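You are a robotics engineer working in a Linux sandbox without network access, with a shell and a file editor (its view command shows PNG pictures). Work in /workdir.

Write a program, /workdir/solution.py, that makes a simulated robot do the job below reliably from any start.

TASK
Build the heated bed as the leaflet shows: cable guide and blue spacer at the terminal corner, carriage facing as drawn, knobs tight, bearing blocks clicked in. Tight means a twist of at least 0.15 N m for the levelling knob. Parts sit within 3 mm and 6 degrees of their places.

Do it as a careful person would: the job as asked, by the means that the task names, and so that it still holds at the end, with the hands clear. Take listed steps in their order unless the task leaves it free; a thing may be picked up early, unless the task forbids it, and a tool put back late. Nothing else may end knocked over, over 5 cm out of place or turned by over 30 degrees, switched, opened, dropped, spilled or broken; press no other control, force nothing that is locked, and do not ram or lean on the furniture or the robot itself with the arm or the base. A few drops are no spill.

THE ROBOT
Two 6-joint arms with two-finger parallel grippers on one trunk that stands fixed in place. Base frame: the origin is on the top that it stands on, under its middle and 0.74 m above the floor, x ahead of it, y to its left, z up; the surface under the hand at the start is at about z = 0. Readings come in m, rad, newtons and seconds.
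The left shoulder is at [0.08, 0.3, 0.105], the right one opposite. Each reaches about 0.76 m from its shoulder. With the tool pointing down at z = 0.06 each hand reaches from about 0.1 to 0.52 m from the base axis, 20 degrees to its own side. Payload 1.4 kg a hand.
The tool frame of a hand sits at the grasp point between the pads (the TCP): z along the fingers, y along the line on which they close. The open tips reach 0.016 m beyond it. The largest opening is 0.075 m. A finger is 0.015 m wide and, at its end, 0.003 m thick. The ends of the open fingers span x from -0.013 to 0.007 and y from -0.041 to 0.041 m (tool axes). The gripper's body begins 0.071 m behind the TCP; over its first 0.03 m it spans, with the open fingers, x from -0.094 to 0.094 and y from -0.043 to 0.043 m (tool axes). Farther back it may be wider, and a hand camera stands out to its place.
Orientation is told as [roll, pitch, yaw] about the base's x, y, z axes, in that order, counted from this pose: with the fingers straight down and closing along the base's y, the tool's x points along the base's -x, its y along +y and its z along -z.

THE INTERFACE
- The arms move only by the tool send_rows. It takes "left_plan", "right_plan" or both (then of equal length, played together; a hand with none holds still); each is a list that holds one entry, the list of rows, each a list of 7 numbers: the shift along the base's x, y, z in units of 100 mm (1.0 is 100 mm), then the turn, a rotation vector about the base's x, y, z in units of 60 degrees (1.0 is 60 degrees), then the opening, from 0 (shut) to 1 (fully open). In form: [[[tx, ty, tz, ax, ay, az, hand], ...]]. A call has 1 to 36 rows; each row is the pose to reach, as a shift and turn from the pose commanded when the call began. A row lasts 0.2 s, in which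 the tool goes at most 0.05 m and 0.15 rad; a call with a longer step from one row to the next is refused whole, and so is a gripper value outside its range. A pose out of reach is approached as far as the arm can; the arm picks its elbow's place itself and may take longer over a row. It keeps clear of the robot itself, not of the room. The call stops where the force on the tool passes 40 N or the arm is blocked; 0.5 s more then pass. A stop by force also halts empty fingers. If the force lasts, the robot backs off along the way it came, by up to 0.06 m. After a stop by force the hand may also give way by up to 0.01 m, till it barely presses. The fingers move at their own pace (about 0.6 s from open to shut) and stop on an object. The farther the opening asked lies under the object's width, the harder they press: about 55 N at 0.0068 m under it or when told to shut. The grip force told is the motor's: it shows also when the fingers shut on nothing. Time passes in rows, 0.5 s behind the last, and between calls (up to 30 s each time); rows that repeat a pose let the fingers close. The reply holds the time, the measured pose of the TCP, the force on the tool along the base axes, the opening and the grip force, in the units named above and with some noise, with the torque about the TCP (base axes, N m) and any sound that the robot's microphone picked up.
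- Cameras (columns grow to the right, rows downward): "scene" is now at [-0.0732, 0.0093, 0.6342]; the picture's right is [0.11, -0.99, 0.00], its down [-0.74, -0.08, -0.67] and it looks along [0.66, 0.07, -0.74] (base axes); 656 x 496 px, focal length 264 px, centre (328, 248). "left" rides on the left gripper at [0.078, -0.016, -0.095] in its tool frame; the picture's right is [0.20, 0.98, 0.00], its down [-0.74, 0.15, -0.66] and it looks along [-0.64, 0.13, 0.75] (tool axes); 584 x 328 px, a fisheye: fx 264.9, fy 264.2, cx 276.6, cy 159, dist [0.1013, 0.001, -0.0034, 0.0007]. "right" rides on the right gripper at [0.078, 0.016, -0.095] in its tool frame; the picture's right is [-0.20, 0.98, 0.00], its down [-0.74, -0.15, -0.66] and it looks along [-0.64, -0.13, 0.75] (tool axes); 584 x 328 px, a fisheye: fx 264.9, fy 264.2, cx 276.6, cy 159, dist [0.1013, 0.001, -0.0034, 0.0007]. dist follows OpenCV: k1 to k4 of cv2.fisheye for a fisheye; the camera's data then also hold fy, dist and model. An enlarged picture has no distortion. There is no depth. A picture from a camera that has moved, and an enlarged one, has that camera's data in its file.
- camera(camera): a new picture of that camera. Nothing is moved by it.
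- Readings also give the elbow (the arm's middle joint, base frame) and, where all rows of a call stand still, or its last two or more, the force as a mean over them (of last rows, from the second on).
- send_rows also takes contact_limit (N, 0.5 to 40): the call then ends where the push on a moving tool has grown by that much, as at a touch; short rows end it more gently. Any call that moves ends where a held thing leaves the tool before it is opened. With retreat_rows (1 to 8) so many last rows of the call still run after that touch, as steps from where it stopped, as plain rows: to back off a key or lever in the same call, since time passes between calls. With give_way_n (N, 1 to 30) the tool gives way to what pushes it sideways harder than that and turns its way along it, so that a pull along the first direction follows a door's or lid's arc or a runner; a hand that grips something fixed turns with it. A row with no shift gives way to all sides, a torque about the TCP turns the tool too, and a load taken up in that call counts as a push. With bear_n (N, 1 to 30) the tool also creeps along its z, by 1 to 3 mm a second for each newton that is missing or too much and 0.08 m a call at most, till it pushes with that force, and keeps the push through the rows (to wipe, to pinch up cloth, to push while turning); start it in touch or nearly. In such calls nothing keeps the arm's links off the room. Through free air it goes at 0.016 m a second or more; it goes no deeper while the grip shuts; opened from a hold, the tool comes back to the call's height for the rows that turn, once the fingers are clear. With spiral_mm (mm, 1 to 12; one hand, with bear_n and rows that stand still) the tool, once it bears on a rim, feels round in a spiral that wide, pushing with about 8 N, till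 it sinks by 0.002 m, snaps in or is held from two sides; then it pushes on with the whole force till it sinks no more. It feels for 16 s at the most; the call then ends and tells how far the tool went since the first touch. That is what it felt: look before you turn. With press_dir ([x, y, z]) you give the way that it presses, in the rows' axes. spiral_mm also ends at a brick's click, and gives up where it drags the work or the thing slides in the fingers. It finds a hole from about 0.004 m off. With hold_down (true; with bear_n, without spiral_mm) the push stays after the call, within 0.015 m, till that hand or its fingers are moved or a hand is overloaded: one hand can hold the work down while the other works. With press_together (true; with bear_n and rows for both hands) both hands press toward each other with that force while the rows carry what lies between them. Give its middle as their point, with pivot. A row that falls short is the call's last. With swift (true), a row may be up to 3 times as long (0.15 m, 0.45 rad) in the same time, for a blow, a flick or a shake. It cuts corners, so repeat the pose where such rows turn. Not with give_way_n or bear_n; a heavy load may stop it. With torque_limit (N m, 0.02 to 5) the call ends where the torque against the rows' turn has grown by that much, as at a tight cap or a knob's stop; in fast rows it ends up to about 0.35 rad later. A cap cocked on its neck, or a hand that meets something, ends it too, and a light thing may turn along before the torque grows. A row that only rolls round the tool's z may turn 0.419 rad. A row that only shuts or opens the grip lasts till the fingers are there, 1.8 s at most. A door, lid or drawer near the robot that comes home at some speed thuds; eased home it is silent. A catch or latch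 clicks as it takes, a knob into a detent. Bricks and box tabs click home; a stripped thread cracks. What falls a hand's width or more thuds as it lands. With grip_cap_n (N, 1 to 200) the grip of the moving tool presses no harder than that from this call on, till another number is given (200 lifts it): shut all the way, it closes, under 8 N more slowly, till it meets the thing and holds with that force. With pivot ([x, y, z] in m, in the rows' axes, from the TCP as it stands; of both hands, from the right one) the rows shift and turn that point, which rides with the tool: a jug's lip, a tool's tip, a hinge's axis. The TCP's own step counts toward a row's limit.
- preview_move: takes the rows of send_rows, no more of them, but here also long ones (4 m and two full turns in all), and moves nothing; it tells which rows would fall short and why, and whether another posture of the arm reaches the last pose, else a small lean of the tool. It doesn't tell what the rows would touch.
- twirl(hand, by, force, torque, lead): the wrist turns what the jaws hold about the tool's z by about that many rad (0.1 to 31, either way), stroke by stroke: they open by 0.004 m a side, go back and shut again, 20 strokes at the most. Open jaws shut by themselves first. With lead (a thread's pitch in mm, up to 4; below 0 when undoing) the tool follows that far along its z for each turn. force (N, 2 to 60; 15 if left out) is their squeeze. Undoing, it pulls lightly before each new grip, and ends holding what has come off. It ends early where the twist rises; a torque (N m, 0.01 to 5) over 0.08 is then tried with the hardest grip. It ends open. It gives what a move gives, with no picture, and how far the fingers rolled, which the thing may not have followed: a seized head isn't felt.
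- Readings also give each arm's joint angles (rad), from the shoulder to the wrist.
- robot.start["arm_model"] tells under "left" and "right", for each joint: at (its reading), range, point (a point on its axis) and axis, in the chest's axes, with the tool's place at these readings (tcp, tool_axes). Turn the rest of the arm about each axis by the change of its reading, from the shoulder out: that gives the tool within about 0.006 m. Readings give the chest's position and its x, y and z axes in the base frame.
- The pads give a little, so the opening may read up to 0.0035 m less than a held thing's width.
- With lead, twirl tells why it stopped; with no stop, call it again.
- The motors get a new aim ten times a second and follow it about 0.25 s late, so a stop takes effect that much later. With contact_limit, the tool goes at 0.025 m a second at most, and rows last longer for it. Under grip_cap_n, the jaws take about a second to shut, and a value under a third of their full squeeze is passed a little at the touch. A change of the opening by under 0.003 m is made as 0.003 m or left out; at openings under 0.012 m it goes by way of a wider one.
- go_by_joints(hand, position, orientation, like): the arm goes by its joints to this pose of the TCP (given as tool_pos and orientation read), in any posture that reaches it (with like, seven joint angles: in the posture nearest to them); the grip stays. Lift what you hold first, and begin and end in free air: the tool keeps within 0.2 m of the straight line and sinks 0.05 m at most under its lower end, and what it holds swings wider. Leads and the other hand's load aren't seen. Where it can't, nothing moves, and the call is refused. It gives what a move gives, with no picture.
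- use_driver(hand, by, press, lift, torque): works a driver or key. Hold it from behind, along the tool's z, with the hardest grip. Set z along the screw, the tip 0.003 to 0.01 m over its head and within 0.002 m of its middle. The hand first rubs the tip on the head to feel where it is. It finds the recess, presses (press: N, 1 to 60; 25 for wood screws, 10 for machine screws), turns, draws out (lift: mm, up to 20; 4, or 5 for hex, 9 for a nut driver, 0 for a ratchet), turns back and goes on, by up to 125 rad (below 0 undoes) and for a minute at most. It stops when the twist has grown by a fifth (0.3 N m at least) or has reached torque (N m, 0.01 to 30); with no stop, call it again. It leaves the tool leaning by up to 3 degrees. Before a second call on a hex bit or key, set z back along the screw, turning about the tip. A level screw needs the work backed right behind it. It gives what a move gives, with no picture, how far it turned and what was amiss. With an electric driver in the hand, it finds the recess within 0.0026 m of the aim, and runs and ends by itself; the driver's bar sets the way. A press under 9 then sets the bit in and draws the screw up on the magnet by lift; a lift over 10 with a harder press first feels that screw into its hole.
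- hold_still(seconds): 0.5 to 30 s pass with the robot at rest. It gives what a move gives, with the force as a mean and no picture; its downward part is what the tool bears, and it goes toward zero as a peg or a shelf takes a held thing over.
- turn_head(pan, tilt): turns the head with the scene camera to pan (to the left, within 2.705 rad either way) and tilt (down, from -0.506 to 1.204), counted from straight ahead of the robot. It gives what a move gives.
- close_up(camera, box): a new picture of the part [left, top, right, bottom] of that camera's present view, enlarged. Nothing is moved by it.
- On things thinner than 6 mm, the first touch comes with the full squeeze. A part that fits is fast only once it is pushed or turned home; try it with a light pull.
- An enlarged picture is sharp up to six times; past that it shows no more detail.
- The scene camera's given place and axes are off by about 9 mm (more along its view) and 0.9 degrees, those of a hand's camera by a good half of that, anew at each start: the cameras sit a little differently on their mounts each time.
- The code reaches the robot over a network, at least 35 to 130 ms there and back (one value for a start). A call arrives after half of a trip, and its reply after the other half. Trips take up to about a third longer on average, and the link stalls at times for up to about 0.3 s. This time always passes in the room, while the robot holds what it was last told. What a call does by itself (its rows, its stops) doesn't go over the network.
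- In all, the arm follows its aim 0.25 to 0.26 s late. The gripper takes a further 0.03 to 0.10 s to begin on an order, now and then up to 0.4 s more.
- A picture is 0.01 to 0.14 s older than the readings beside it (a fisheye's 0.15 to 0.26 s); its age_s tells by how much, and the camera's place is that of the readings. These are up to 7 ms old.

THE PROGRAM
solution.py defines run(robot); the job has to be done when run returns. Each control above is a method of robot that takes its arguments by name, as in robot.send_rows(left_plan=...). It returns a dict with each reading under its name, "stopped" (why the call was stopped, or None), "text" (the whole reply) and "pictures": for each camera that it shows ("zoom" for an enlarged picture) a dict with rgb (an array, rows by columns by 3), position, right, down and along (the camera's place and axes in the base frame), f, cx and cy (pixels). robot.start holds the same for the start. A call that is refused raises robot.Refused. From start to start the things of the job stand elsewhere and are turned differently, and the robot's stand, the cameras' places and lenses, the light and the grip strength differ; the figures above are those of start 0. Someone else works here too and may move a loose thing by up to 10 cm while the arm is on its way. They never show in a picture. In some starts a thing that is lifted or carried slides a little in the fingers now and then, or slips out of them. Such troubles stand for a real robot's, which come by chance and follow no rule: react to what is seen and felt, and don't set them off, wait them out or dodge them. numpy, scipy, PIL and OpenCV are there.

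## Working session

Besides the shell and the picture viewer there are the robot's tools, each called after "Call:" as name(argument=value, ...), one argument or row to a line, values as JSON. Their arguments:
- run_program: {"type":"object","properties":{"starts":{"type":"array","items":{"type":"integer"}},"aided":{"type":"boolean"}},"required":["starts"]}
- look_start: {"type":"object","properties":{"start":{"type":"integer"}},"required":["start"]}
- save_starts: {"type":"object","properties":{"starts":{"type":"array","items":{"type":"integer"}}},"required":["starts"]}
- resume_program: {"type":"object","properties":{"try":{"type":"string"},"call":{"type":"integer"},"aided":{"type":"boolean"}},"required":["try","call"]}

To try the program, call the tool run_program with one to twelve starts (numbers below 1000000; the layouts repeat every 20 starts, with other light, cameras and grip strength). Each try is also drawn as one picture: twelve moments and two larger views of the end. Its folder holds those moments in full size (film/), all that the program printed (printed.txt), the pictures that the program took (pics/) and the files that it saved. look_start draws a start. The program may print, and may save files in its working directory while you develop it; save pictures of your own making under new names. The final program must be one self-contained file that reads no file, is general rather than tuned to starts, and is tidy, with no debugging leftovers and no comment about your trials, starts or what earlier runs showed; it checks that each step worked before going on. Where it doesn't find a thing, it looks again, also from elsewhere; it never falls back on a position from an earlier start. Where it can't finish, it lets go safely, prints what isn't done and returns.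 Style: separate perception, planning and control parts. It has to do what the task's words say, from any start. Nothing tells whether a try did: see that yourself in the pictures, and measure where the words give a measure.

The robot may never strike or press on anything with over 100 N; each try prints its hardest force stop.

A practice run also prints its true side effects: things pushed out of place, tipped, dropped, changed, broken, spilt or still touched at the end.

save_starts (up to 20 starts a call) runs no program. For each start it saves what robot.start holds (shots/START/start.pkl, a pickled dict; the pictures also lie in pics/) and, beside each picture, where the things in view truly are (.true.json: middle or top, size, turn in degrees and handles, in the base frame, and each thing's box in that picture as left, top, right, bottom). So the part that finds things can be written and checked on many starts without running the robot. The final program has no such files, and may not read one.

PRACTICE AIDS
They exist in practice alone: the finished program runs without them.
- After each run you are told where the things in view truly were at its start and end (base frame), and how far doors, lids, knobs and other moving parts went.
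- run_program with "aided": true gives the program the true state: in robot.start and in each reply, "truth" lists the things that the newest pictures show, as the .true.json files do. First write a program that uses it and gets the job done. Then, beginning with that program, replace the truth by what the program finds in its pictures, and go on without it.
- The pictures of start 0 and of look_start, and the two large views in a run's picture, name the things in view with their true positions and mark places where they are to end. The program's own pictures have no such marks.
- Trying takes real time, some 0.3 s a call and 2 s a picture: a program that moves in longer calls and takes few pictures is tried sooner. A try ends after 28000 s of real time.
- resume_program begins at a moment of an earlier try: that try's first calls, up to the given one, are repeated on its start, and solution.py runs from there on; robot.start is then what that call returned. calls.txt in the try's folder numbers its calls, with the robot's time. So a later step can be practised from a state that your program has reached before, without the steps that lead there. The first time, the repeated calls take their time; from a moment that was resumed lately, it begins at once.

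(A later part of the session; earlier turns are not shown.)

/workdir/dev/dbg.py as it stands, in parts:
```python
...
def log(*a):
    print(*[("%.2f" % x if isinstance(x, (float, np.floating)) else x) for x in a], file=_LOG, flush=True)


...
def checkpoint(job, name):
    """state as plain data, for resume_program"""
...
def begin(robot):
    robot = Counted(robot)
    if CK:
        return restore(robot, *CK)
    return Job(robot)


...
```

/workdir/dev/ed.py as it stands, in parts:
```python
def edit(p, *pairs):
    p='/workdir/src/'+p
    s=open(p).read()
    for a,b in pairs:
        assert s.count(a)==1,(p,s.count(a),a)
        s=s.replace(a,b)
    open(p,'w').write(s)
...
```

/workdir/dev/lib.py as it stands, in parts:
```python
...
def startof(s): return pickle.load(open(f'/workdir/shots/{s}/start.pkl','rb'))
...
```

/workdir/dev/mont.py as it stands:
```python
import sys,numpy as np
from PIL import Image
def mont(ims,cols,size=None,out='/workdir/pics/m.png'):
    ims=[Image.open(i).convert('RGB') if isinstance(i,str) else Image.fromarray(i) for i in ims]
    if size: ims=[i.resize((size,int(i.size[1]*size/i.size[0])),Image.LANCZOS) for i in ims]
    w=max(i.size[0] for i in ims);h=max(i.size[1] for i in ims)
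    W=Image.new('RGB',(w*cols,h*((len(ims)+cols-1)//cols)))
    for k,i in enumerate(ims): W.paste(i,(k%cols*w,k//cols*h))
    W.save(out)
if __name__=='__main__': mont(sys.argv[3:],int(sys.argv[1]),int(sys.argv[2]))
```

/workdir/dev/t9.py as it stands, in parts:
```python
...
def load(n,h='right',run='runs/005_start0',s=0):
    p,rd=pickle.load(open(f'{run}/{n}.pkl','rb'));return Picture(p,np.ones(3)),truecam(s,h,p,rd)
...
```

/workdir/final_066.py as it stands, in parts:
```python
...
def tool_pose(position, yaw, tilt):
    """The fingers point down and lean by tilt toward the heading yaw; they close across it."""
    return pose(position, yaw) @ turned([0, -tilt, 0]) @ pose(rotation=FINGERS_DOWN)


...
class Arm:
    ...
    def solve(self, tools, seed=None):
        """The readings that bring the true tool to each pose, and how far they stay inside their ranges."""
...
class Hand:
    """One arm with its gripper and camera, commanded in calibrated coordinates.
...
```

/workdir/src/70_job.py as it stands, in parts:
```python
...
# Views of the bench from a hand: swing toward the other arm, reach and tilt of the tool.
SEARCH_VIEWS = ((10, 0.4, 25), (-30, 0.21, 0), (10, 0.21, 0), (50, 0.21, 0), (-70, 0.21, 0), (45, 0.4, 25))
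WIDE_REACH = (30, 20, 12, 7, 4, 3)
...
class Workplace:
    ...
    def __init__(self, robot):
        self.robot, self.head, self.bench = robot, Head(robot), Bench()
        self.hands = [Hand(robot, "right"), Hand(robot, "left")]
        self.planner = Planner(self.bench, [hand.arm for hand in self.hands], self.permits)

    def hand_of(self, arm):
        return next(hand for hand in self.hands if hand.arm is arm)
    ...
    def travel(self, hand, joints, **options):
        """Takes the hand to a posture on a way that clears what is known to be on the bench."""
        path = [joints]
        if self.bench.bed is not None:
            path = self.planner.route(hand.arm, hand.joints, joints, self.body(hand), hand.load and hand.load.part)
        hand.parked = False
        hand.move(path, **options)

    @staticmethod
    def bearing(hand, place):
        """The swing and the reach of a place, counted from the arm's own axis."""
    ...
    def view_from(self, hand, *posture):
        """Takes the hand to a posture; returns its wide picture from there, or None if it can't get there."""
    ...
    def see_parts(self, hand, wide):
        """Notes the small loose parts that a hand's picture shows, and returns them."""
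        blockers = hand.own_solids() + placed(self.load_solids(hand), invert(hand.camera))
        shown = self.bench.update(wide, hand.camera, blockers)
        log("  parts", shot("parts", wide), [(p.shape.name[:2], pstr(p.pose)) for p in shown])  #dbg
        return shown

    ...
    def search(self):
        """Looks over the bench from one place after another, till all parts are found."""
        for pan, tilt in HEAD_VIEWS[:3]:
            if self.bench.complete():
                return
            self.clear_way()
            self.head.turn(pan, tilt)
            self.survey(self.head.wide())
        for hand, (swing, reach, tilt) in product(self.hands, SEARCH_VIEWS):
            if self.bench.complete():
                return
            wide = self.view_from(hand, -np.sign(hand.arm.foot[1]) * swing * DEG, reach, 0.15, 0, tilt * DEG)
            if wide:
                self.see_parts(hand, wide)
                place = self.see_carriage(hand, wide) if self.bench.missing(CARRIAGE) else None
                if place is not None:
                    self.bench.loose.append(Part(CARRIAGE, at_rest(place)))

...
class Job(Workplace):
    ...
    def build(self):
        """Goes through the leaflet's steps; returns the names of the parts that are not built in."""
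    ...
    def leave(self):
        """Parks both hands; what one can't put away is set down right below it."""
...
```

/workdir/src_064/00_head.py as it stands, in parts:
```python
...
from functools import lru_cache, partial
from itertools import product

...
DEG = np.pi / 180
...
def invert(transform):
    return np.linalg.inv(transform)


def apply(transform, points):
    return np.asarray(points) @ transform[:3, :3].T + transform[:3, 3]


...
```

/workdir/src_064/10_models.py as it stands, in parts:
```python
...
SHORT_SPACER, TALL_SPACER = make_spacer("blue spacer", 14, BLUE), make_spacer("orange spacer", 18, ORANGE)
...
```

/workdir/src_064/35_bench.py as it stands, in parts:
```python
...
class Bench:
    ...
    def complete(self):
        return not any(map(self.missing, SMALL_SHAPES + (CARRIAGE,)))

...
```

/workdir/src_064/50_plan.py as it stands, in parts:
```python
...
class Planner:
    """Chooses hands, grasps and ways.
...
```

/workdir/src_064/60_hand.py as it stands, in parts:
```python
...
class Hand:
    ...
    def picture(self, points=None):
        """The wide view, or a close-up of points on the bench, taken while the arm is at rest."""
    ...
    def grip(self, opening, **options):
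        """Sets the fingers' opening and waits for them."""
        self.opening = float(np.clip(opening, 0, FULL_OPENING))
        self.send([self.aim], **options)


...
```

```bash
cd /workdir && P=runs/066_start607/pics; python3 - <<'EOF'
import json,glob,numpy as np
from PIL import Image, ImageDraw
P='/workdir/runs/066_start607/pics/'
ims=[]
for n in (160,161,165,166,196,198,200,203,205,207,208,210):
    d=json.load(open(P+'%d_zoom.json'%n)); im=Image.open(P+'%d_zoom.png'%n).convert('RGB')
    v=np.array([0.13,-0.416,0.007])-d['position']; z=v@d['along']
    u=(d['cx']+d['f']*(v@d['right'])/z, d['cy']+d['f']*(v@d['down'])/z)
    print(n,d['position'],im.size,np.round(u),round(z,3))
    dr=ImageDraw.Draw(im); dr.ellipse([u[0]-40,u[1]-40,u[0]+40,u[1]+40],outline='magenta'); dr.text((5,5),str(n),fill='red')
    ims.append(np.array(im))
import sys; sys.path.insert(0,'/workdir/dev')
from mont import mont
mont(ims,4,380)
EOF
```

```text
160 [0.1596, -0.2807, 0.1606] (584, 584) [257. 343.] 0.206
161 [0.1596, -0.2807, 0.1606] (584, 584) [257. 343.] 0.206
165 [0.1582, -0.2796, 0.1765] (584, 584) [263. 332.] 0.219
166 [0.1583, -0.2796, 0.1764] (584, 584) [262. 332.] 0.219
196 [0.3441, -0.2304, 0.2067] (584, 584) [ 923. 1103.] -0.094
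198 [0.2504, -0.0873, 0.2117] (584, 584) [705. 871.] -0.155
200 [0.2505, -0.0873, 0.2117] (584, 584) [705. 871.] -0.155
203 [0.3463, 0.2277, 0.204] (584, 584) [2161. 1414.] -0.091
205 [0.3463, 0.2277, 0.204] (584, 584) [2161. 1414.] -0.091
207 [0.1945, 0.348, 0.2496] (584, 584) [1036. 1234.] -0.187
208 [0.1945, 0.348, 0.2496] (584, 584) [1036. 1234.] -0.187
210 [0.1935, 0.2566, 0.2489] (584, 584) [-1162.  -187.] 0.129
```

View /workdir/pics/m.png

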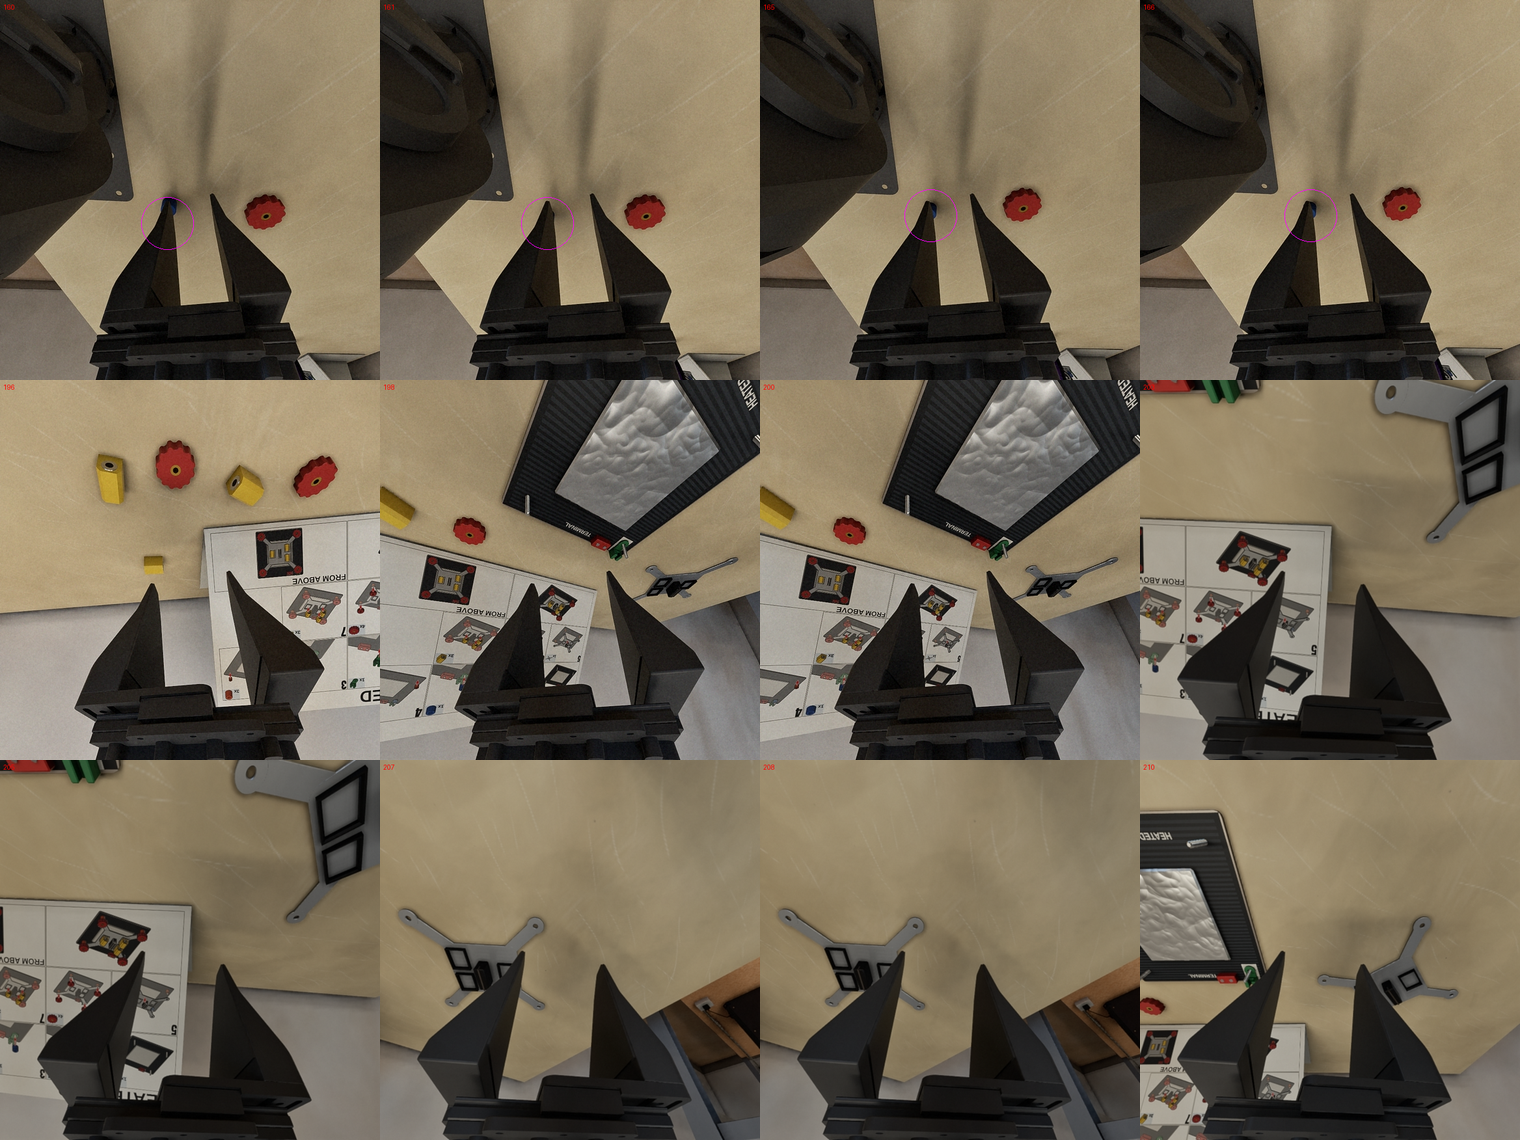

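```bash
cd /workdir && cat dev/x17.py; cat dev/lib.py | head -30; cat > /tmp/t50.py <<'EOF'
import pickle,glob,numpy as np,importlib.util
spec=importlib.util.spec_from_file_location('s','/workdir/final_066.py'); S=importlib.util.module_from_spec(spec); spec.loader.exec_module(S)
st=pickle.load(open(sorted(glob.glob('/workdir/shots/*/start.pkl'))[0],'rb'))
class R: start=st
h=S.Hand(R,'right'); D=S.DEG
print('margin',S.JOINT_MARGIN, h.arm.limits.round(2).tolist())
for tilt in (-10,0,10,25):
  for reach in (0.17,0.21,0.25,0.3):
    tools=[S.tool_pose(h.arm.foot+[reach,0,z],0,tilt*D) for z in (0.09,0.11,0.13,0.15,0.17)]
    j,room=h.arm.solve(tools); print(tilt,reach,room.round(2))
EOF
python3 /tmp/t50.py; for r in 056 058 059 062 063 065; do echo $r $(cat runs/${r}_*/printed.txt | grep -c "does not go on") $(cat runs/${r}_*/log.txt | grep -c STALL); done
```

```text
def run(robot):
    job = begin(robot)
    job.bench.steps = job.bench.steps[:2]
    try:
        undone = job.build()
        job.leave()
        print("undone", undone)
        checkpoint(job, "end")
    except Exception:
        log(traceback.format_exc())
        print("failed")
import sys,glob,pickle,json,time
sys.path.insert(0,'/workdir/dev')
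from mont import mont
for _f in sorted(glob.glob('/workdir/src/*.py')): exec(compile(open(_f).read(),_f,'exec'))
np.set_printoptions(precision=2,suppress=True,linewidth=170)
def startof(s): return pickle.load(open(f'/workdir/shots/{s}/start.pkl','rb'))
def truthof(s): return json.load(open(f'/workdir/shots/{s}/pics/000_scene.true.json'))['things']
def readtool(rd,h): return pose(rd[h+'_tool_pos'],rotation=Rotation.from_euler('xyz',rd[h+'_orientation']).as_matrix()@FINGERS_DOWN)
def armof(st,h): return Arm(st['arm_model'][h],np.array(st['chest position']),invert(readtool(st,h))@camera_pose(st['pictures'][h]))
def overlay(pic,T,outline,blockers=(),reach=3,im=None):
    im=pic.rgb.clip(0,255).astype('u1').copy() if im is None else im
    m=match_edges(pic,T,outline,list(blockers),reach)
    for r in m:
        u=pic.pixels(apply(T,r[:3]));e=abs((u-r[3:5])@r[5:7])
        cv2.circle(im,tuple(u.round().astype(int)),1,(0,255,0) if r[7]>0 and e<1.2 else (255,0,255),-1)
    return im

for _k, _s in enumerate(TIPPED_SHAPES): _s.name = "t%d %s" % (_k, _s.upright.name)
SHAPES={s.name:s for s in (BED,CARRIAGE)+SMALL_SHAPES+TIPPED_SHAPES}
def pstr(T): return "[%.1f %.1f %.1f | %.1f %.1f]" % (*(T[:3, 3] / MM), yaw_of(T) / DEG, lean_of(T) / DEG)
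def fits_of(run,shape=None,tags=None):
    """recorded fits of a run, ready to be replayed"""
    from PIL import Image
    d=glob.glob('/workdir/runs/%s*'%run)[0];index=[(j,json.load(open(j))) for j in sorted(glob.glob(d+'/pics/*zoom.json'))]
    keys=np.array([[m['f'],m['cx'],m['cy'],*m['position']] for j,m in index]);f=open(d+'/fits.pkl','rb')
    while True:
        try: r=pickle.load(f)
        except EOFError: return
        if shape and r['shape']!=shape or tags and r['tag'] not in tags: continue
        ks=[np.argmin(abs(keys-p).sum(1)) for p in r['pics']]
margin 0.07 [[-2.58, 3.02], [-1.54, 2.06], [0.03, 3.05], [-1.54, 1.54], [0.03, 3.11], [-2.06, 2.06]]
-10 0.17 [ 0.23  0.15  0.07 -0.01 -0.09]
-10 0.21 [ 0.22  0.14  0.07 -0.01 -0.09]
-10 0.25 [ 0.2   0.12  0.04 -0.04 -0.12]
-10 0.3 [ 0.13  0.05 -0.03 -0.12 -0.2 ]
0 0.17 [0.33 0.25 0.17 0.1  0.02]
0 0.21 [0.36 0.28 0.2  0.12 0.04]
0 0.25 [0.35 0.28 0.2  0.12 0.04]
0 0.3 [ 0.32  0.24  0.16  0.08 -0.01]
10 0.17 [0.44 0.36 0.28 0.21 0.13]
10 0.21 [0.49 0.41 0.33 0.25 0.18]
10 0.25 [0.51 0.43 0.36 0.28 0.2 ]
10 0.3 [0.51 0.43 0.35 0.27 0.19]
25 0.17 [0.59 0.51 0.44 0.37 0.3 ]
25 0.21 [0.69 0.61 0.53 0.46 0.38]
25 0.25 [0.76 0.68 0.6  0.52 0.44]
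25 0.3 [0.8  0.72 0.64 0.56 0.49]
056 1 48
058 2 64
059 0 47
062 2 81
063 7 128
065 2 80
```

```bash
cd /workdir && ls dev; cat dev/build.py | head -40; cat dev/dbg.py 2>/dev/null | head -120; sed -n 205,232p runs/065_start554/log.txt | cut -c1-210
```

```text
base0.py
bedtex.npy
build.py
cal0.pkl
cal0.py
core0.py
dbg.py
dropcar.py
dropper.py
e1.py
ed.py
fit0.pkl
fit1.pkl
kin.py
legs.py
lg.sh
lib.py
lint.py
mont.py
ortho.py
plot.py
slips.py
sum.sh
t1.py
t10.py
t11.py
t12.py
t13.py
t14.py
t15.py
t16.py
t17.py
t18.py
t19.py
t2.py
t20.py
t21.py
t22.py
t23.py
t24.py
t25.py
t26.py
t27.py
t28.py
t29.py
t3.py
t30.py
t31.py
t32.py
t33.py
t34.py
t4.py
t40.py
t41.py
t5.py
t6.py
t7.py
t8.py
t9.py
tipper.py
x0.py
x1.py
x10.py
x11.py
x12.py
x13.py
x14.py
x15.py
x16.py
x17.py
x18.py
x19.py
x2.py
x3.py
x4.py
x5.py
x6.py
x7.py
x8.py
x9.py
xk.py
"""build.py [extra.py ...] [ck.pkl]: dev build (with debug, optionally with an embedded checkpoint); build.py final: stripped"""
import sys,glob,re,os,pickle,zlib,base64
import numpy as np
os.chdir('/workdir')
files=sorted(glob.glob('src/*.py'))
if sys.argv[1:]==['final']:
    s=''.join(open(f).read() for f in files)
    s=''.join(l for l in s.splitlines(True) if '#dbg' not in l).replace('#fin ','')
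else:
    s=''.join(open(f).read() for f in files+['dev/dbg.py']+[a for a in sys.argv[1:] if a.endswith('.py')])
    ck=[a for a in sys.argv[1:] if a.endswith('.pkl')]
    if ck:
        d=pickle.load(open(ck[0],'rb')); st=pickle.load(open(os.path.dirname(ck[0])+'/ck_start.pkl','rb'))
        st.pop('truth',None)
        for k,p in st['pictures'].items():
            r=np.zeros_like(p['rgb']); 
            if k!='scene': r[:120,150:420]=p['rgb'][:120,150:420]
            p['rgb']=r
        blob=base64.b64encode(zlib.compress(pickle.dumps((st,d)))).decode()
        s+='\nimport base64, zlib\nCK = pickle.loads(zlib.decompress(base64.b64decode("%s")))\n'%blob
        print('resume at call',d['calls'],'of',os.path.dirname(ck[0]))
    else: s+='\nCK = None\n'
compile(s,'solution.py','exec');open('solution.py','w').write(s);print(len(s.splitlines()),'lines')


import pickle, time, traceback
from PIL import Image
np.set_printoptions(precision=2, suppress=True, linewidth=200)
_LOG = open("log.txt", "a")
_T0 = time.time()
_N = [0, 0]
LAST = [None]


def log(*a):
    print(*[("%.2f" % x if isinstance(x, (float, np.floating)) else x) for x in a], file=_LOG, flush=True)


def pstr(T):
    return "[%.1f %.1f %.1f | %.1f %.1f]" % (*(T[:3, 3] / MM), yaw_of(T) / DEG, lean_of(T) / DEG)


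def trace(hand, aims, options):
    r = hand.reply
    T = hand.tool
    log("   .%d t%.1f %s n%d lag%s at%s y%.1f F%s w%.1f/%.0f" % (_N[1], r["time"], hand.side[0], len(aims), ((hand.aim - hand.motors) / DEG).round(1), (T[:3, 3] / MM).round(1), tool_yaw(T) / DEG, hand.force, hand.width / MM, r[hand.side + "_finger_force"]), "Tz%.2f" % r[hand.side + "_ft_torque"][2],
        options or "", (r["stopped"] or "")[:90], [l for l in r["text"].splitlines() if not re.match(r"time|left_|right_|chest|head|stops so|stopped|\w+ joints allow", l)] or "")


def shot(name, pic, *fits):
    im = pic.rgb.clip(0, 255).astype("u1").copy()
    for T, outline, blockers in fits:
        for r in match_edges(pic, T, outline, list(blockers), 3):
            u = pic.pixels(apply(T, r[:3]))
            cv2.circle(im, tuple(int(v) for v in u.round()), 1, (0, 255, 0) if r[7] > 0 and abs((u - r[3:5]) @ r[5:7]) < 1.2 else (255, 0, 255), -1)
    _N[0] += 1
    Image.fromarray(im).save("d%03d_%s.jpg" % (_N[0], name.replace(" ", "_")), quality=90)
    return "d%03d" % _N[0]


class Counted:
    def __init__(s, robot):
        s._r = robot
        s.start = robot.start
        s.Refused = robot.Refused

    def __getattr__(s, k):
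        f = getattr(s._r, k)

        def g(**kw):
            r = f(**kw)
            _N[1] += 1
            LAST[0] = r
            return r
        return g


for _k, _s in enumerate(TIPPED_SHAPES): _s.name = "t%d %s" % (_k, _s.upright.name)
_SHAPES = {s.name: s for s in (BED, CARRIAGE) + SMALL_SHAPES + TIPPED_SHAPES}
_SAVED = []
_DONE = []


def _pack(x, job):
    if isinstance(x, Shape):
        return ("@shape", x.name)
    if isinstance(x, Arm):
        return ("@arm", [h.arm for h in job.hands].index(x))
    if isinstance(x, Part):
        return ("@part", x.shape.name, x.pose)
    if isinstance(x, Slot):
        return ("@slot", x.name)
    if isinstance(x, tuple) and hasattr(x, "_fields"):
        return ("@nt", type(x).__name__, [_pack(v, job) for v in x])
    return x


def _unpack(x, job):
    if isinstance(x, tuple) and x and isinstance(x[0], str):
        if x[0] == "@shape":
            return _SHAPES[x[1]]
        if x[0] == "@arm":
            return job.hands[x[1]].arm
        if x[0] == "@part":
            return Part(_SHAPES[x[1]], x[2])
        if x[0] == "@slot":
            return slot_named(job, x[1])
        if x[0] == "@nt":
            return globals()[x[1]](*[_unpack(v, job) for v in x[2]])
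    return x


def slot_named(job, name):
    return next(s for step in job.bench.steps for s in step if s.name == name)


def checkpoint(job, name):
    """state as plain data, for resume_program"""
    d = dict(calls=_N[1], time=max(h.reply.get("time", 0) for h in job.hands), bed=job.bench.bed, leaflet=job.bench.leaflet, head=(job.head.error, job.head.gains),
             loose=[(p.shape.name, p.pose) for p in job.bench.loose], mounted=[s.name for s in job.bench.mounted], done=list(_DONE), upset=job.upset, pressed=[s.name for s in job.bench.mounted if s.pressed_home],
             hands=[dict(errors=h.arm.errors, aim=h.aim, sag=h.sag, joints=h.joints, opening=h.opening, parked=h.parked, width=h.width, load=_pack(h.load, job)) for h in job.hands])
    if not _SAVED:
        _SAVED.append(1)
        pickle.dump(job.robot.start, open("ck_start.pkl", "wb"))
    pickle.dump(d, open("ck_%s.pkl" % name.replace(" ", "_"), "wb"))
    log("CHECKPOINT", name, "calls", _N[1], "time", d["time"], "real %.0f" % (time.time() - _T0))


def restore(robot, start, d):
    reply = robot.start
    robot.start = start
    _N[1] = d["calls"]
    job = Job(robot)
    job.bench.bed, job.bench.leaflet = d["bed"], d["leaflet"]
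    job.head.error, job.head.gains = d["head"]
    job.bench.loose += [Part(_SHAPES[n], p) for n, p in d["loose"]]
    job.bench.mounted |= {slot_named(job, n) for n in d["mounted"]}
    _DONE.extend(d.get("done", d["mounted"]))
    for n in d.get("pressed", []):
        slot_named(job, n).pressed_home = True
    job.resumed, job.upset = 1, d.get("upset", False)
    reply = robot.hold_still(seconds=0.5)
    for h, e in zip(job.hands, d["hands"]):
   .173 t200.9 l n1 lag[ 0.2 -1.3 -0.9  0.5  0.3  0.3] at[211.3 -96.3  36.9] y-74.9 F[ 0.   1.8 -3.2] w15.1/4 Tz-0.03   
CHECKPOINT held blue spacer calls 173 time 200.90 real 205
   .174 t203.5 l n9 lag[-0.5 -0.7  0.5 -0.2 -0.6 -0.6] at[292.9 135.4  82.7] y-106.2 F[ 3.5 -3.6  1.7] w15.1/4 Tz0.12   
   .175 t204.5 l n2 lag[-0.2  0.6  0.5 -0.4 -0.3 -0.4] at[291.1 137.8  67.8] y-106.2 F[ 0.1 -0.6  1.4] w15.1/4 Tz0.01   
  fit blue spacer ['d071'] [291.0 135.3 47.4 | -106.2 0.4] -> [291.6 137.1 47.3 | -106.2 0.8] 0.96 93 [0.1  0.05 0.11]
  in tool [1.0 -0.0 20.4 | -179.9 172.3] -> [3.0 0.1 20.3 | -179.9 172.6] [-1.91  0.14 -0.09 -0.34 -0.34 -0.  ]
  fit heated bed ['d072'] [348.2 31.7 0.0 | -16.4 0.0] -> [349.6 30.7 -1.1 | -16.2 0.1] 1.00 225 [0.1  0.14 0.23]
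  fit heated bed ['d073', 'd074'] [349.6 30.7 -1.1 | -16.2 0.1] -> [349.5 30.8 -1.0 | -16.2 0.1] 0.98 430 [0.03 0.08 0.07]
   .179 t206.7 l n2 lag[ 0.2  0.3  0.6 -0.5  0.4  0.1] at[291.6 136.1  57.5] y-105.8 F[0.4 0.8 1.1] w15.1/4 Tz0.00   
  fit blue spacer ['d075'] [291.6 134.4 37.3 | -105.9 0.3] -> [291.6 134.4 37.4 | -105.9 0.5] 0.94 100 [0.09 0.04 0.1 ]
  in tool [3.0 0.1 20.3 | -179.9 172.6] -> [3.0 0.1 20.1 | -179.9 172.6] [-0.06  0.01  0.12 -0.14  0.03 -0.  ]
  fit heated bed ['d076'] [349.5 30.8 0.0 | -16.2 0.0] -> [348.5 29.0 -0.5 | -16.5 0.2] 1.00 212 [0.11 0.14 0.24]
  fit heated bed ['d077', 'd078'] [348.5 29.0 -0.5 | -16.5 0.2] -> [348.4 29.1 -0.4 | -16.5 0.2] 0.97 424 [0.03 0.08 0.06]
   .183 t208.7 l n1 lag[-0.1 -1.   0.8 -0.6 -0.4 -0.4] at[290.4 135.4  56.7] y-106.3 F[ 2.3 -4.8  0.8] w15.1/4 Tz0.03   
   .184 t209.5 l n1 lag[ 0.2 -0.6  0.4 -0.6 -0.5  0.3] at[289.8 136.   57. ] y-106.3 F[ 2.3 -1.   1. ] w15.1/4 Tz-0.04   
   .185 t210.3 l n1 lag[ 0.2  0.6 -0.7 -0.5 -0.5  0.3] at[290.1 135.3  56.4] y-106.3 F[-2.1  3.  -1.5] w15.1/4 Tz-0.01   
   .186 t211.1 l n1 lag[ 0.3  0.7 -0.8 -0.5 -0.3  0.3] at[290.  135.2  56.5] y-106.3 F[-1.8  2.7 -0.7] w15.1/4 Tz-0.02   
   .187 t211.9 l n1 lag[ 0.1  0.4 -0.8 -0.4  0.2  0.2] at[290.7 134.6  55.5] y-106.4 F[-0.5  1.4 -0.6] w15.1/4 Tz-0.01   
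  centred [  0.03  -0.14 -27.52]
   .188 t212.7 l n1 lag[-0.3 -0.4  0.5 -0.6 -0.3 -0.5] at[290.2 134.2  54.1] y-106.3 F[ 1.1 -2.1 -0.4] w15.1/4 Tz0.04   
   .189 t213.5 l n1 lag[-0.2  0.5  0.5 -0.8  0.6 -0.4] at[290.  134.9  53.1] y-106.3 F[-0.3 -1.4  4.8] w15.1/4 Tz0.01   
   .190 t214.3 l n1 lag[ 0.3  0.6  0.7 -1.2  0.8 -0.3] at[290.1 134.8  53. ] y-106.3 F[-0.6 -0.3  4.1] w15.1/4 Tz0.05   
   .191 t215.1 l n1 lag[ 0.2  0.7  0.8 -1.3  0.7  0.2] at[290.4 134.8  52.5] y-106.3 F[ 1.  -0.2  5.4] w15.1/4 Tz0.02   
   .192 t215.9 l n1 lag[ 0.2  0.9  0.9 -1.5  0.7 -0.7] at[290.2 134.6  52.5] y-106.3 F[ 2.1 -1.6  5.9] w15.1/3 Tz0.04   
  STALL [  0.49  -0.07 -24.52]
   .193 t216.8 l n1 lag[ 0.3 -0.8 -0.7  0.4  0.7 -0. ] at[288.5 136.1  63. ] y-106.7 F[-1.5  2.  -3.9] w15.1/3 Tz-0.01   
   .194 t217.8 l n2 lag[ 0.2  0.7  0.1 -0.1  0.5  0.5] at[291.7 133.7  58. ] y-106.7 F[ 0.8 -0.9  3. ] w15.1/4 Tz-0.04   
  fit blue spacer ['d079'] [292.4 132.0 38.0 | -106.7 0.5] -> [292.4 132.0 38.4 | -106.7 1.9] 0.90 91 [0.11 0.05 0.1 ]
```

```bash
cd /workdir/dev && cat > /tmp/e302.py <<'EOF'
from ed import *
edit('70_job.py',
("SEARCH_VIEWS = ((10, 0.4, 25), (-30, 0.21, 0), (10, 0.21, 0), (50, 0.21, 0), (-70, 0.21, 0), (45, 0.4, 25))",
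 "SEARCH_VIEWS = ((10, 0.4, 25), (-30, 0.2, 6), (10, 0.2, 6), (50, 0.2, 6), (-70, 0.2, 6), (-30, 0.38, 20),\n                (45, 0.4, 25))"),
("""        self.planner = Planner(self.bench, [hand.arm for hand in self.hands], self.permits)
""", """        self.planner = Planner(self.bench, [hand.arm for hand in self.hands], self.permits)
        self.staggers = cycle((0, 14, -14))
"""),
("""        \"\"\"Looks over the bench from one place after another, till all parts are found.\"\"\"
""", """        \"\"\"Looks over the bench from one place after another, other ones each time, till all parts are found.\"\"\"
"""),
("""        for hand, (swing, reach, tilt) in product(self.hands, SEARCH_VIEWS):
            if self.bench.complete():
                return
            wide = self.view_from(hand, -np.sign(hand.arm.foot[1]) * swing * DEG, reach, 0.15, 0, tilt * DEG)
""", """        stagger = next(self.staggers)
        for hand, (swing, reach, tilt) in product(self.hands, SEARCH_VIEWS):
            if self.bench.complete():
                return
            swing = -np.sign(hand.arm.foot[1]) * (swing + stagger) * DEG
            wide = self.view_from(hand, swing, reach, 0.13, 0, tilt * DEG)
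"""),
("""            if self.bench.bed is not None:
                self.see_parts(hand, hand.picture())
""", """            if self.bench.bed is not None:
                self.see_parts(hand, hand.picture())
                if not self.bench.complete():
                    # A part may lie hidden behind an open finger.
                    hand.grip(0)
                    self.see_parts(hand, hand.picture())
"""))
edit('00_head.py', ("from itertools import product", "from itertools import cycle, product"))
EOF
PYTHONPATH=$PYTHONPATH:. python3 /tmp/e302.py; cat x18.py x19.py | head -50
cat > /tmp/t51.py <<'EOF'
from lib import *
st=startof(sorted(int(p.split('/')[-1]) for p in glob.glob('/workdir/shots/*'))[0])
class R: start=st
def trace(*a): pass
d=json.load(open('/workdir/runs/066_start607/pics/196_zoom.json'))
X,Y=np.meshgrid(np.arange(0.72,-0.06,-0.03),np.arange(0.63,-0.68,-0.03),indexing='ij'); P=np.stack([X,Y,0*X+0.007],-1)
for stag in ((0,),(0,14,-14)):
  cnt=np.zeros(X.shape,int)
  for side in ('right','left'):
    h=Hand(R,side); rm=h.arm.mount
    dd=json.load(open('/workdir/runs/066_start607/pics/%d_zoom.json'%(196 if side=='right' else 203)))
    for sg in stag:
      for sw,reach,tilt in SEARCH_VIEWS:
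        s=-np.sign(h.arm.foot[1])*(sw+sg)*DEG
        T=tool_pose(h.arm.foot+[reach*np.cos(s),reach*np.sin(s),0.13],s,tilt*DEG); room=h.arm.solve(T)[1][0]
        if sg==0 and side=='right' and len(stag)==1: print(sw,reach,tilt,round(room,2))
        C=T@rm; q=apply(invert(C),P); z=np.maximum(q[...,2],1e-3)
        u=dd['cx']+dd['f']*q[...,0]/z; v=dd['cy']+dd['f']*q[...,1]/z
        cnt+=(q[...,2]>0.02)&(u>15)&(u<570)&(v>15)&((v<290)|((u<130)|(u>500))&(v<500))&(q[...,2]<0.45)
  for r,x in zip(cnt,X[:,0]): print('%5.2f'%x,''.join('.' if c==0 else str(min(c,9)) for c in r))
  print()
EOF
PYTHONPATH=$PYTHONPATH:. python3 /tmp/t51.py; cd ..; python3 dev/mont.py 4 380 runs/065_start554/d07[5-8]* runs/065_start554/d08[2-9]*; ls runs/065_start554/d08*
```

```text
def right_one(job, shape, at):
    b, P = job.bench, job.planner
    slot = next(s for step in b.steps for s in step if s.shape is shape)
    state = dict(at=pose(at))

    def attempt():
        for _ in range(6):
            job.search()
            near = min(b.parts(shape), key=lambda p: ground_gap(p.pose, state["at"]))
            P.leg = lambda parts, slot: Planner.leg(P, [near], slot)
            hand, leg = job.approach(slot)
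            if leg.part.shape is shape:
                log("UPRIGHT", shape.name, pstr(leg.part.pose))
                return
            job.grasp(hand, leg)
            b.loose.remove(leg.part)
            hand.rise(18 * MM)
            job.put_down(hand, leg.leave)
            state["at"] = b.loose[-1].pose
    job.persist(attempt, attempts=5)
    P.__dict__.pop("leg", None)


def run(robot):
    job = begin(robot)
    try:
        if not CK:
            job.persist(job.prepare)
            tip_some(job, int(abs(job.bench.bed[0, 3]) * 1e5))
            checkpoint(job, "tipped")
        job.head.turn(-0.3, 1.0)
        names = {"cable guide": GUIDE, "short spacer": SHORT_SPACER, "tall spacer": TALL_SPACER, "levelling knob": KNOB, "bearing block": BLOCK}
        for name, at, yaw, tilt in truths(job, ""):
            if name in names and tilt and tilt > 20:
                log("RIGHTING", name, at, yaw, tilt)
                right_one(job, names[name], at)
        job.clear_way()
        job.head.turn(-0.3, 1.0)
        log("TRUTH", [t for t in truths(job, "") if t[3] and t[3] > 5])
        checkpoint(job, "righted")
    except Exception:
        log(traceback.format_exc())
        print("failed")


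def run(robot):
    job = begin(robot)
    try:
10 0.4 25 0.62
-30 0.2 6 0.27
10 0.2 6 0.27
50 0.2 6 0.27
-70 0.2 6 0.27
-30 0.38 20 0.51
45 0.4 25 0.62
 0.72 1111..111111..1222....122221..11111..11111..
 0.69 .111..11121111.2221..112222..121111.11111...
 0.66 ..111.1122111111221..112221.1121111.1111....
 0.63 ...111.2221111..12112222211111211112111.....
 0.60 ....11112211121122222223223222311112211.....
 0.57 1....222332232113322333233322232122222.11111
 0.54 11..1122332232112332333233222232122221211112
 0.51 11.11112232332112333433332222232122211221121
 0.48 21211111232332112234534322122232122112222211
 0.45 13221111222331112235443432122232121112223311
 0.42 1332111112233111233444323321223212112223322.
 0.39 223321111.122.111233443222112222212222332111
 0.36 22233122111231111233343222112332221133331111
 0.33 12223411222332122233323332222432222234311111
 0.30 11122233333444332223223222233444333322211111
 0.27 ..12123322244433322212122233355322333112....
 0.24 ...11233322332223321...12323334422333211...1
 0.21 ...12223323422222211...12333333432332221.111
 0.18 ...222223332333222111.1123333332333222221111
 0.15 11122222321112222111122222222211.12222221111
 0.12 111222221...11222222222222222.....12222211..
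 0.09 ...12222........22222222211........22211....
 0.06 ...11111.........111221111.........11111....
 0.03 ..111111................1..........111111...
-0.00 ..111111...........................111111...
-0.03 ..11111.............................11111111
-0.06 .1111.................................111111

 0.72 22221.22222311224312123333322123322.112221..
 0.69 13221132232332234422332334422333222122221111
 0.66 .2323122441343434442353445324343232222231111
 0.63 .2344314342354325553554344345576332534321211
 0.60 11244323365565336554553544656696634443322211
 0.57 31243535666698558744656467977897557554344222
 0.54 33226565776698669877779787877887567654644222
 0.51 24345756775768679888999996887777578646553323
 0.48 23555754775777788789999998896776567467653333
 0.45 24555674664687798789999999797675475466545643
 0.42 35554565564565787799999899776355574574456552
 0.39 44555456443222686889999789687423566664555443
 0.36 43455456433352455788899888656554455555564345
 0.33 45335534567876564558778856676778875556533454
 0.30 44433357898999995346656555799999888644444543
 0.27 32453477788989999545566656999998878775364222
 0.24 33235787877988989864353568899999789897543223
 0.21 22337778779988777765334578888989988987633322
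 0.18 ..246888897778766666324667777777798887662111
 0.15 11257778862226666553344466666622157877652111
 0.12 11366677411122444444424444444111..3655553211
 0.09 ..345555.......134433433543211111..555443111
 0.06 11244444..11....12224433332111111..344442222
 0.03 ..233333.1111111222222223221111111.233332111
-0.00 11233322111111111222222222111111111222332111
-0.03 11122221...........................122221112
-0.06 .1122111...........................111221111

runs/065_start554/d080_heated_bed.jpg
runs/065_start554/d081_heated_bed.jpg
runs/065_start554/d082_heated_bed.jpg
runs/065_start554/d083_blue_spacer.jpg
runs/065_start554/d084_heated_bed.jpg
runs/065_start554/d085_heated_bed.jpg
runs/065_start554/d086_heated_bed.jpg
runs/065_start554/d087_blue_spacer.jpg
runs/065_start554/d088_heated_bed.jpg
runs/065_start554/d089_heated_bed.jpg
```

View /workdir/pics/m.png

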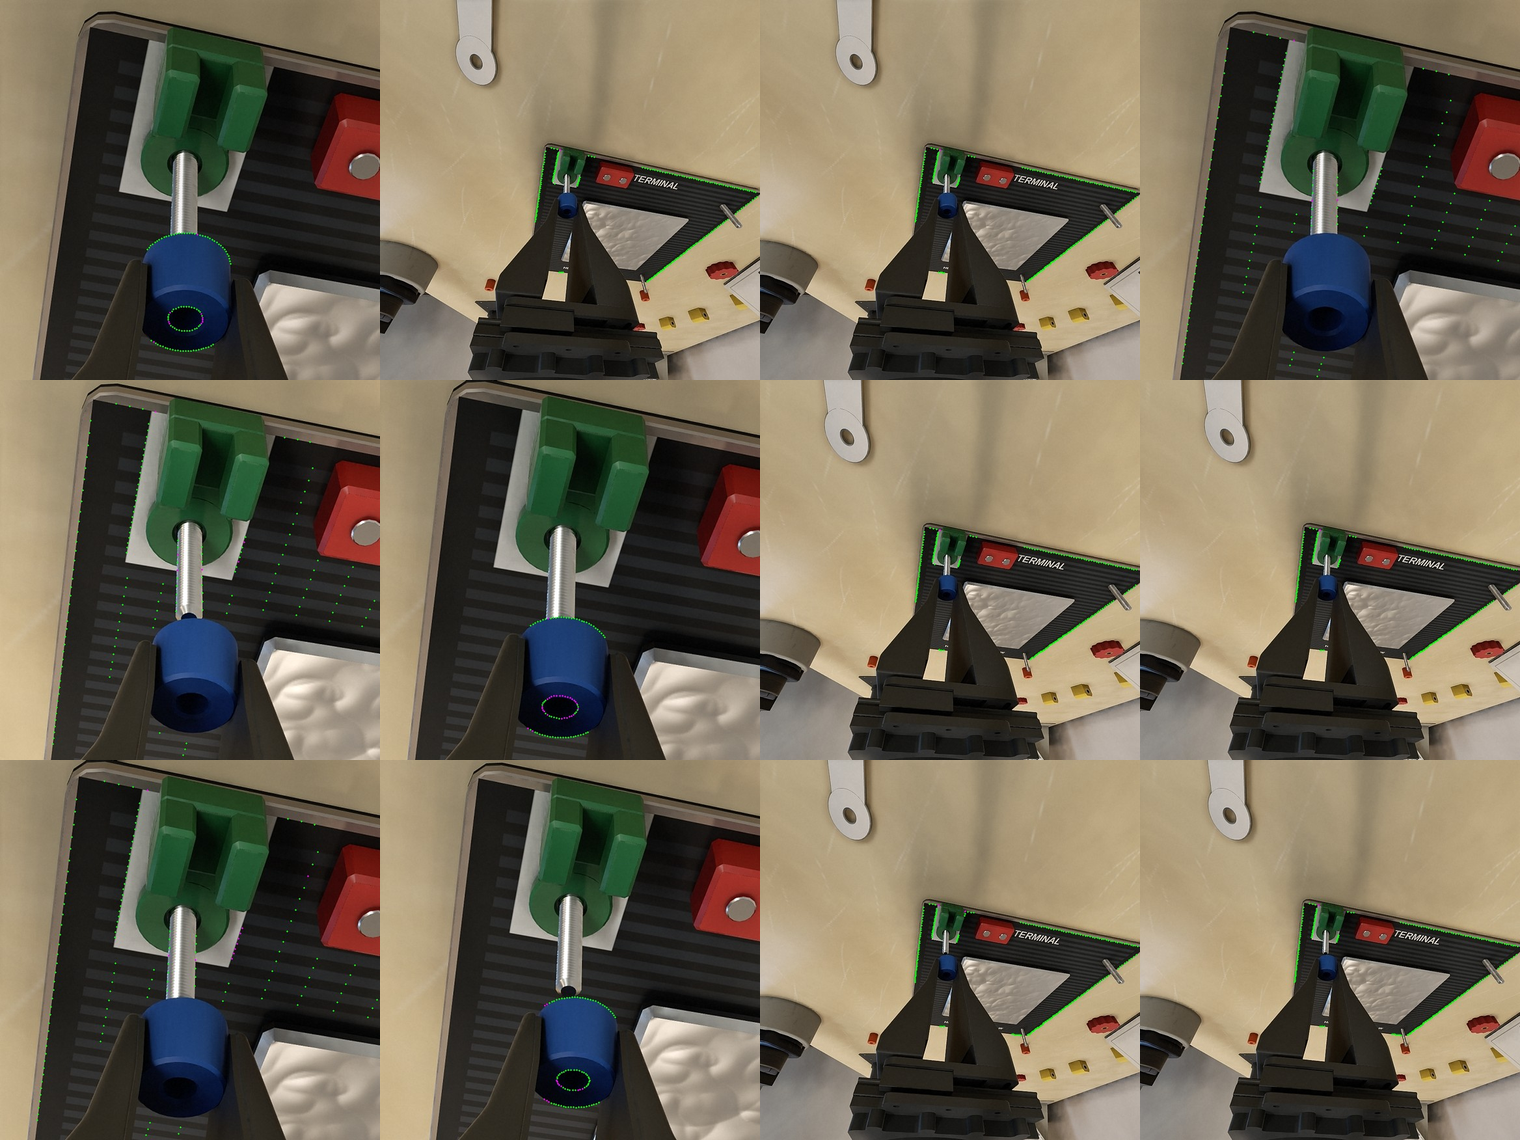

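```bash
cd /workdir && cat > dev/x20.py <<'EOF'


def run(robot):
    job = begin(robot)
    job.bench.steps = job.bench.steps[:3]
    prepare = job.prepare

    def blind():
        prepare()
        job.bench.loose = [p for p in job.bench.loose if p.shape is not SHORT_SPACER]
        job.survey = lambda wide: None
    job.prepare = blind
    try:
        undone = job.build()
        job.leave()
        print("undone", undone)
        checkpoint(job, "end")
    except Exception:
        log(traceback.format_exc())
        print("failed")
EOF
python3 dev/build.py dev/x20.py
```

```text
2604 lines
```

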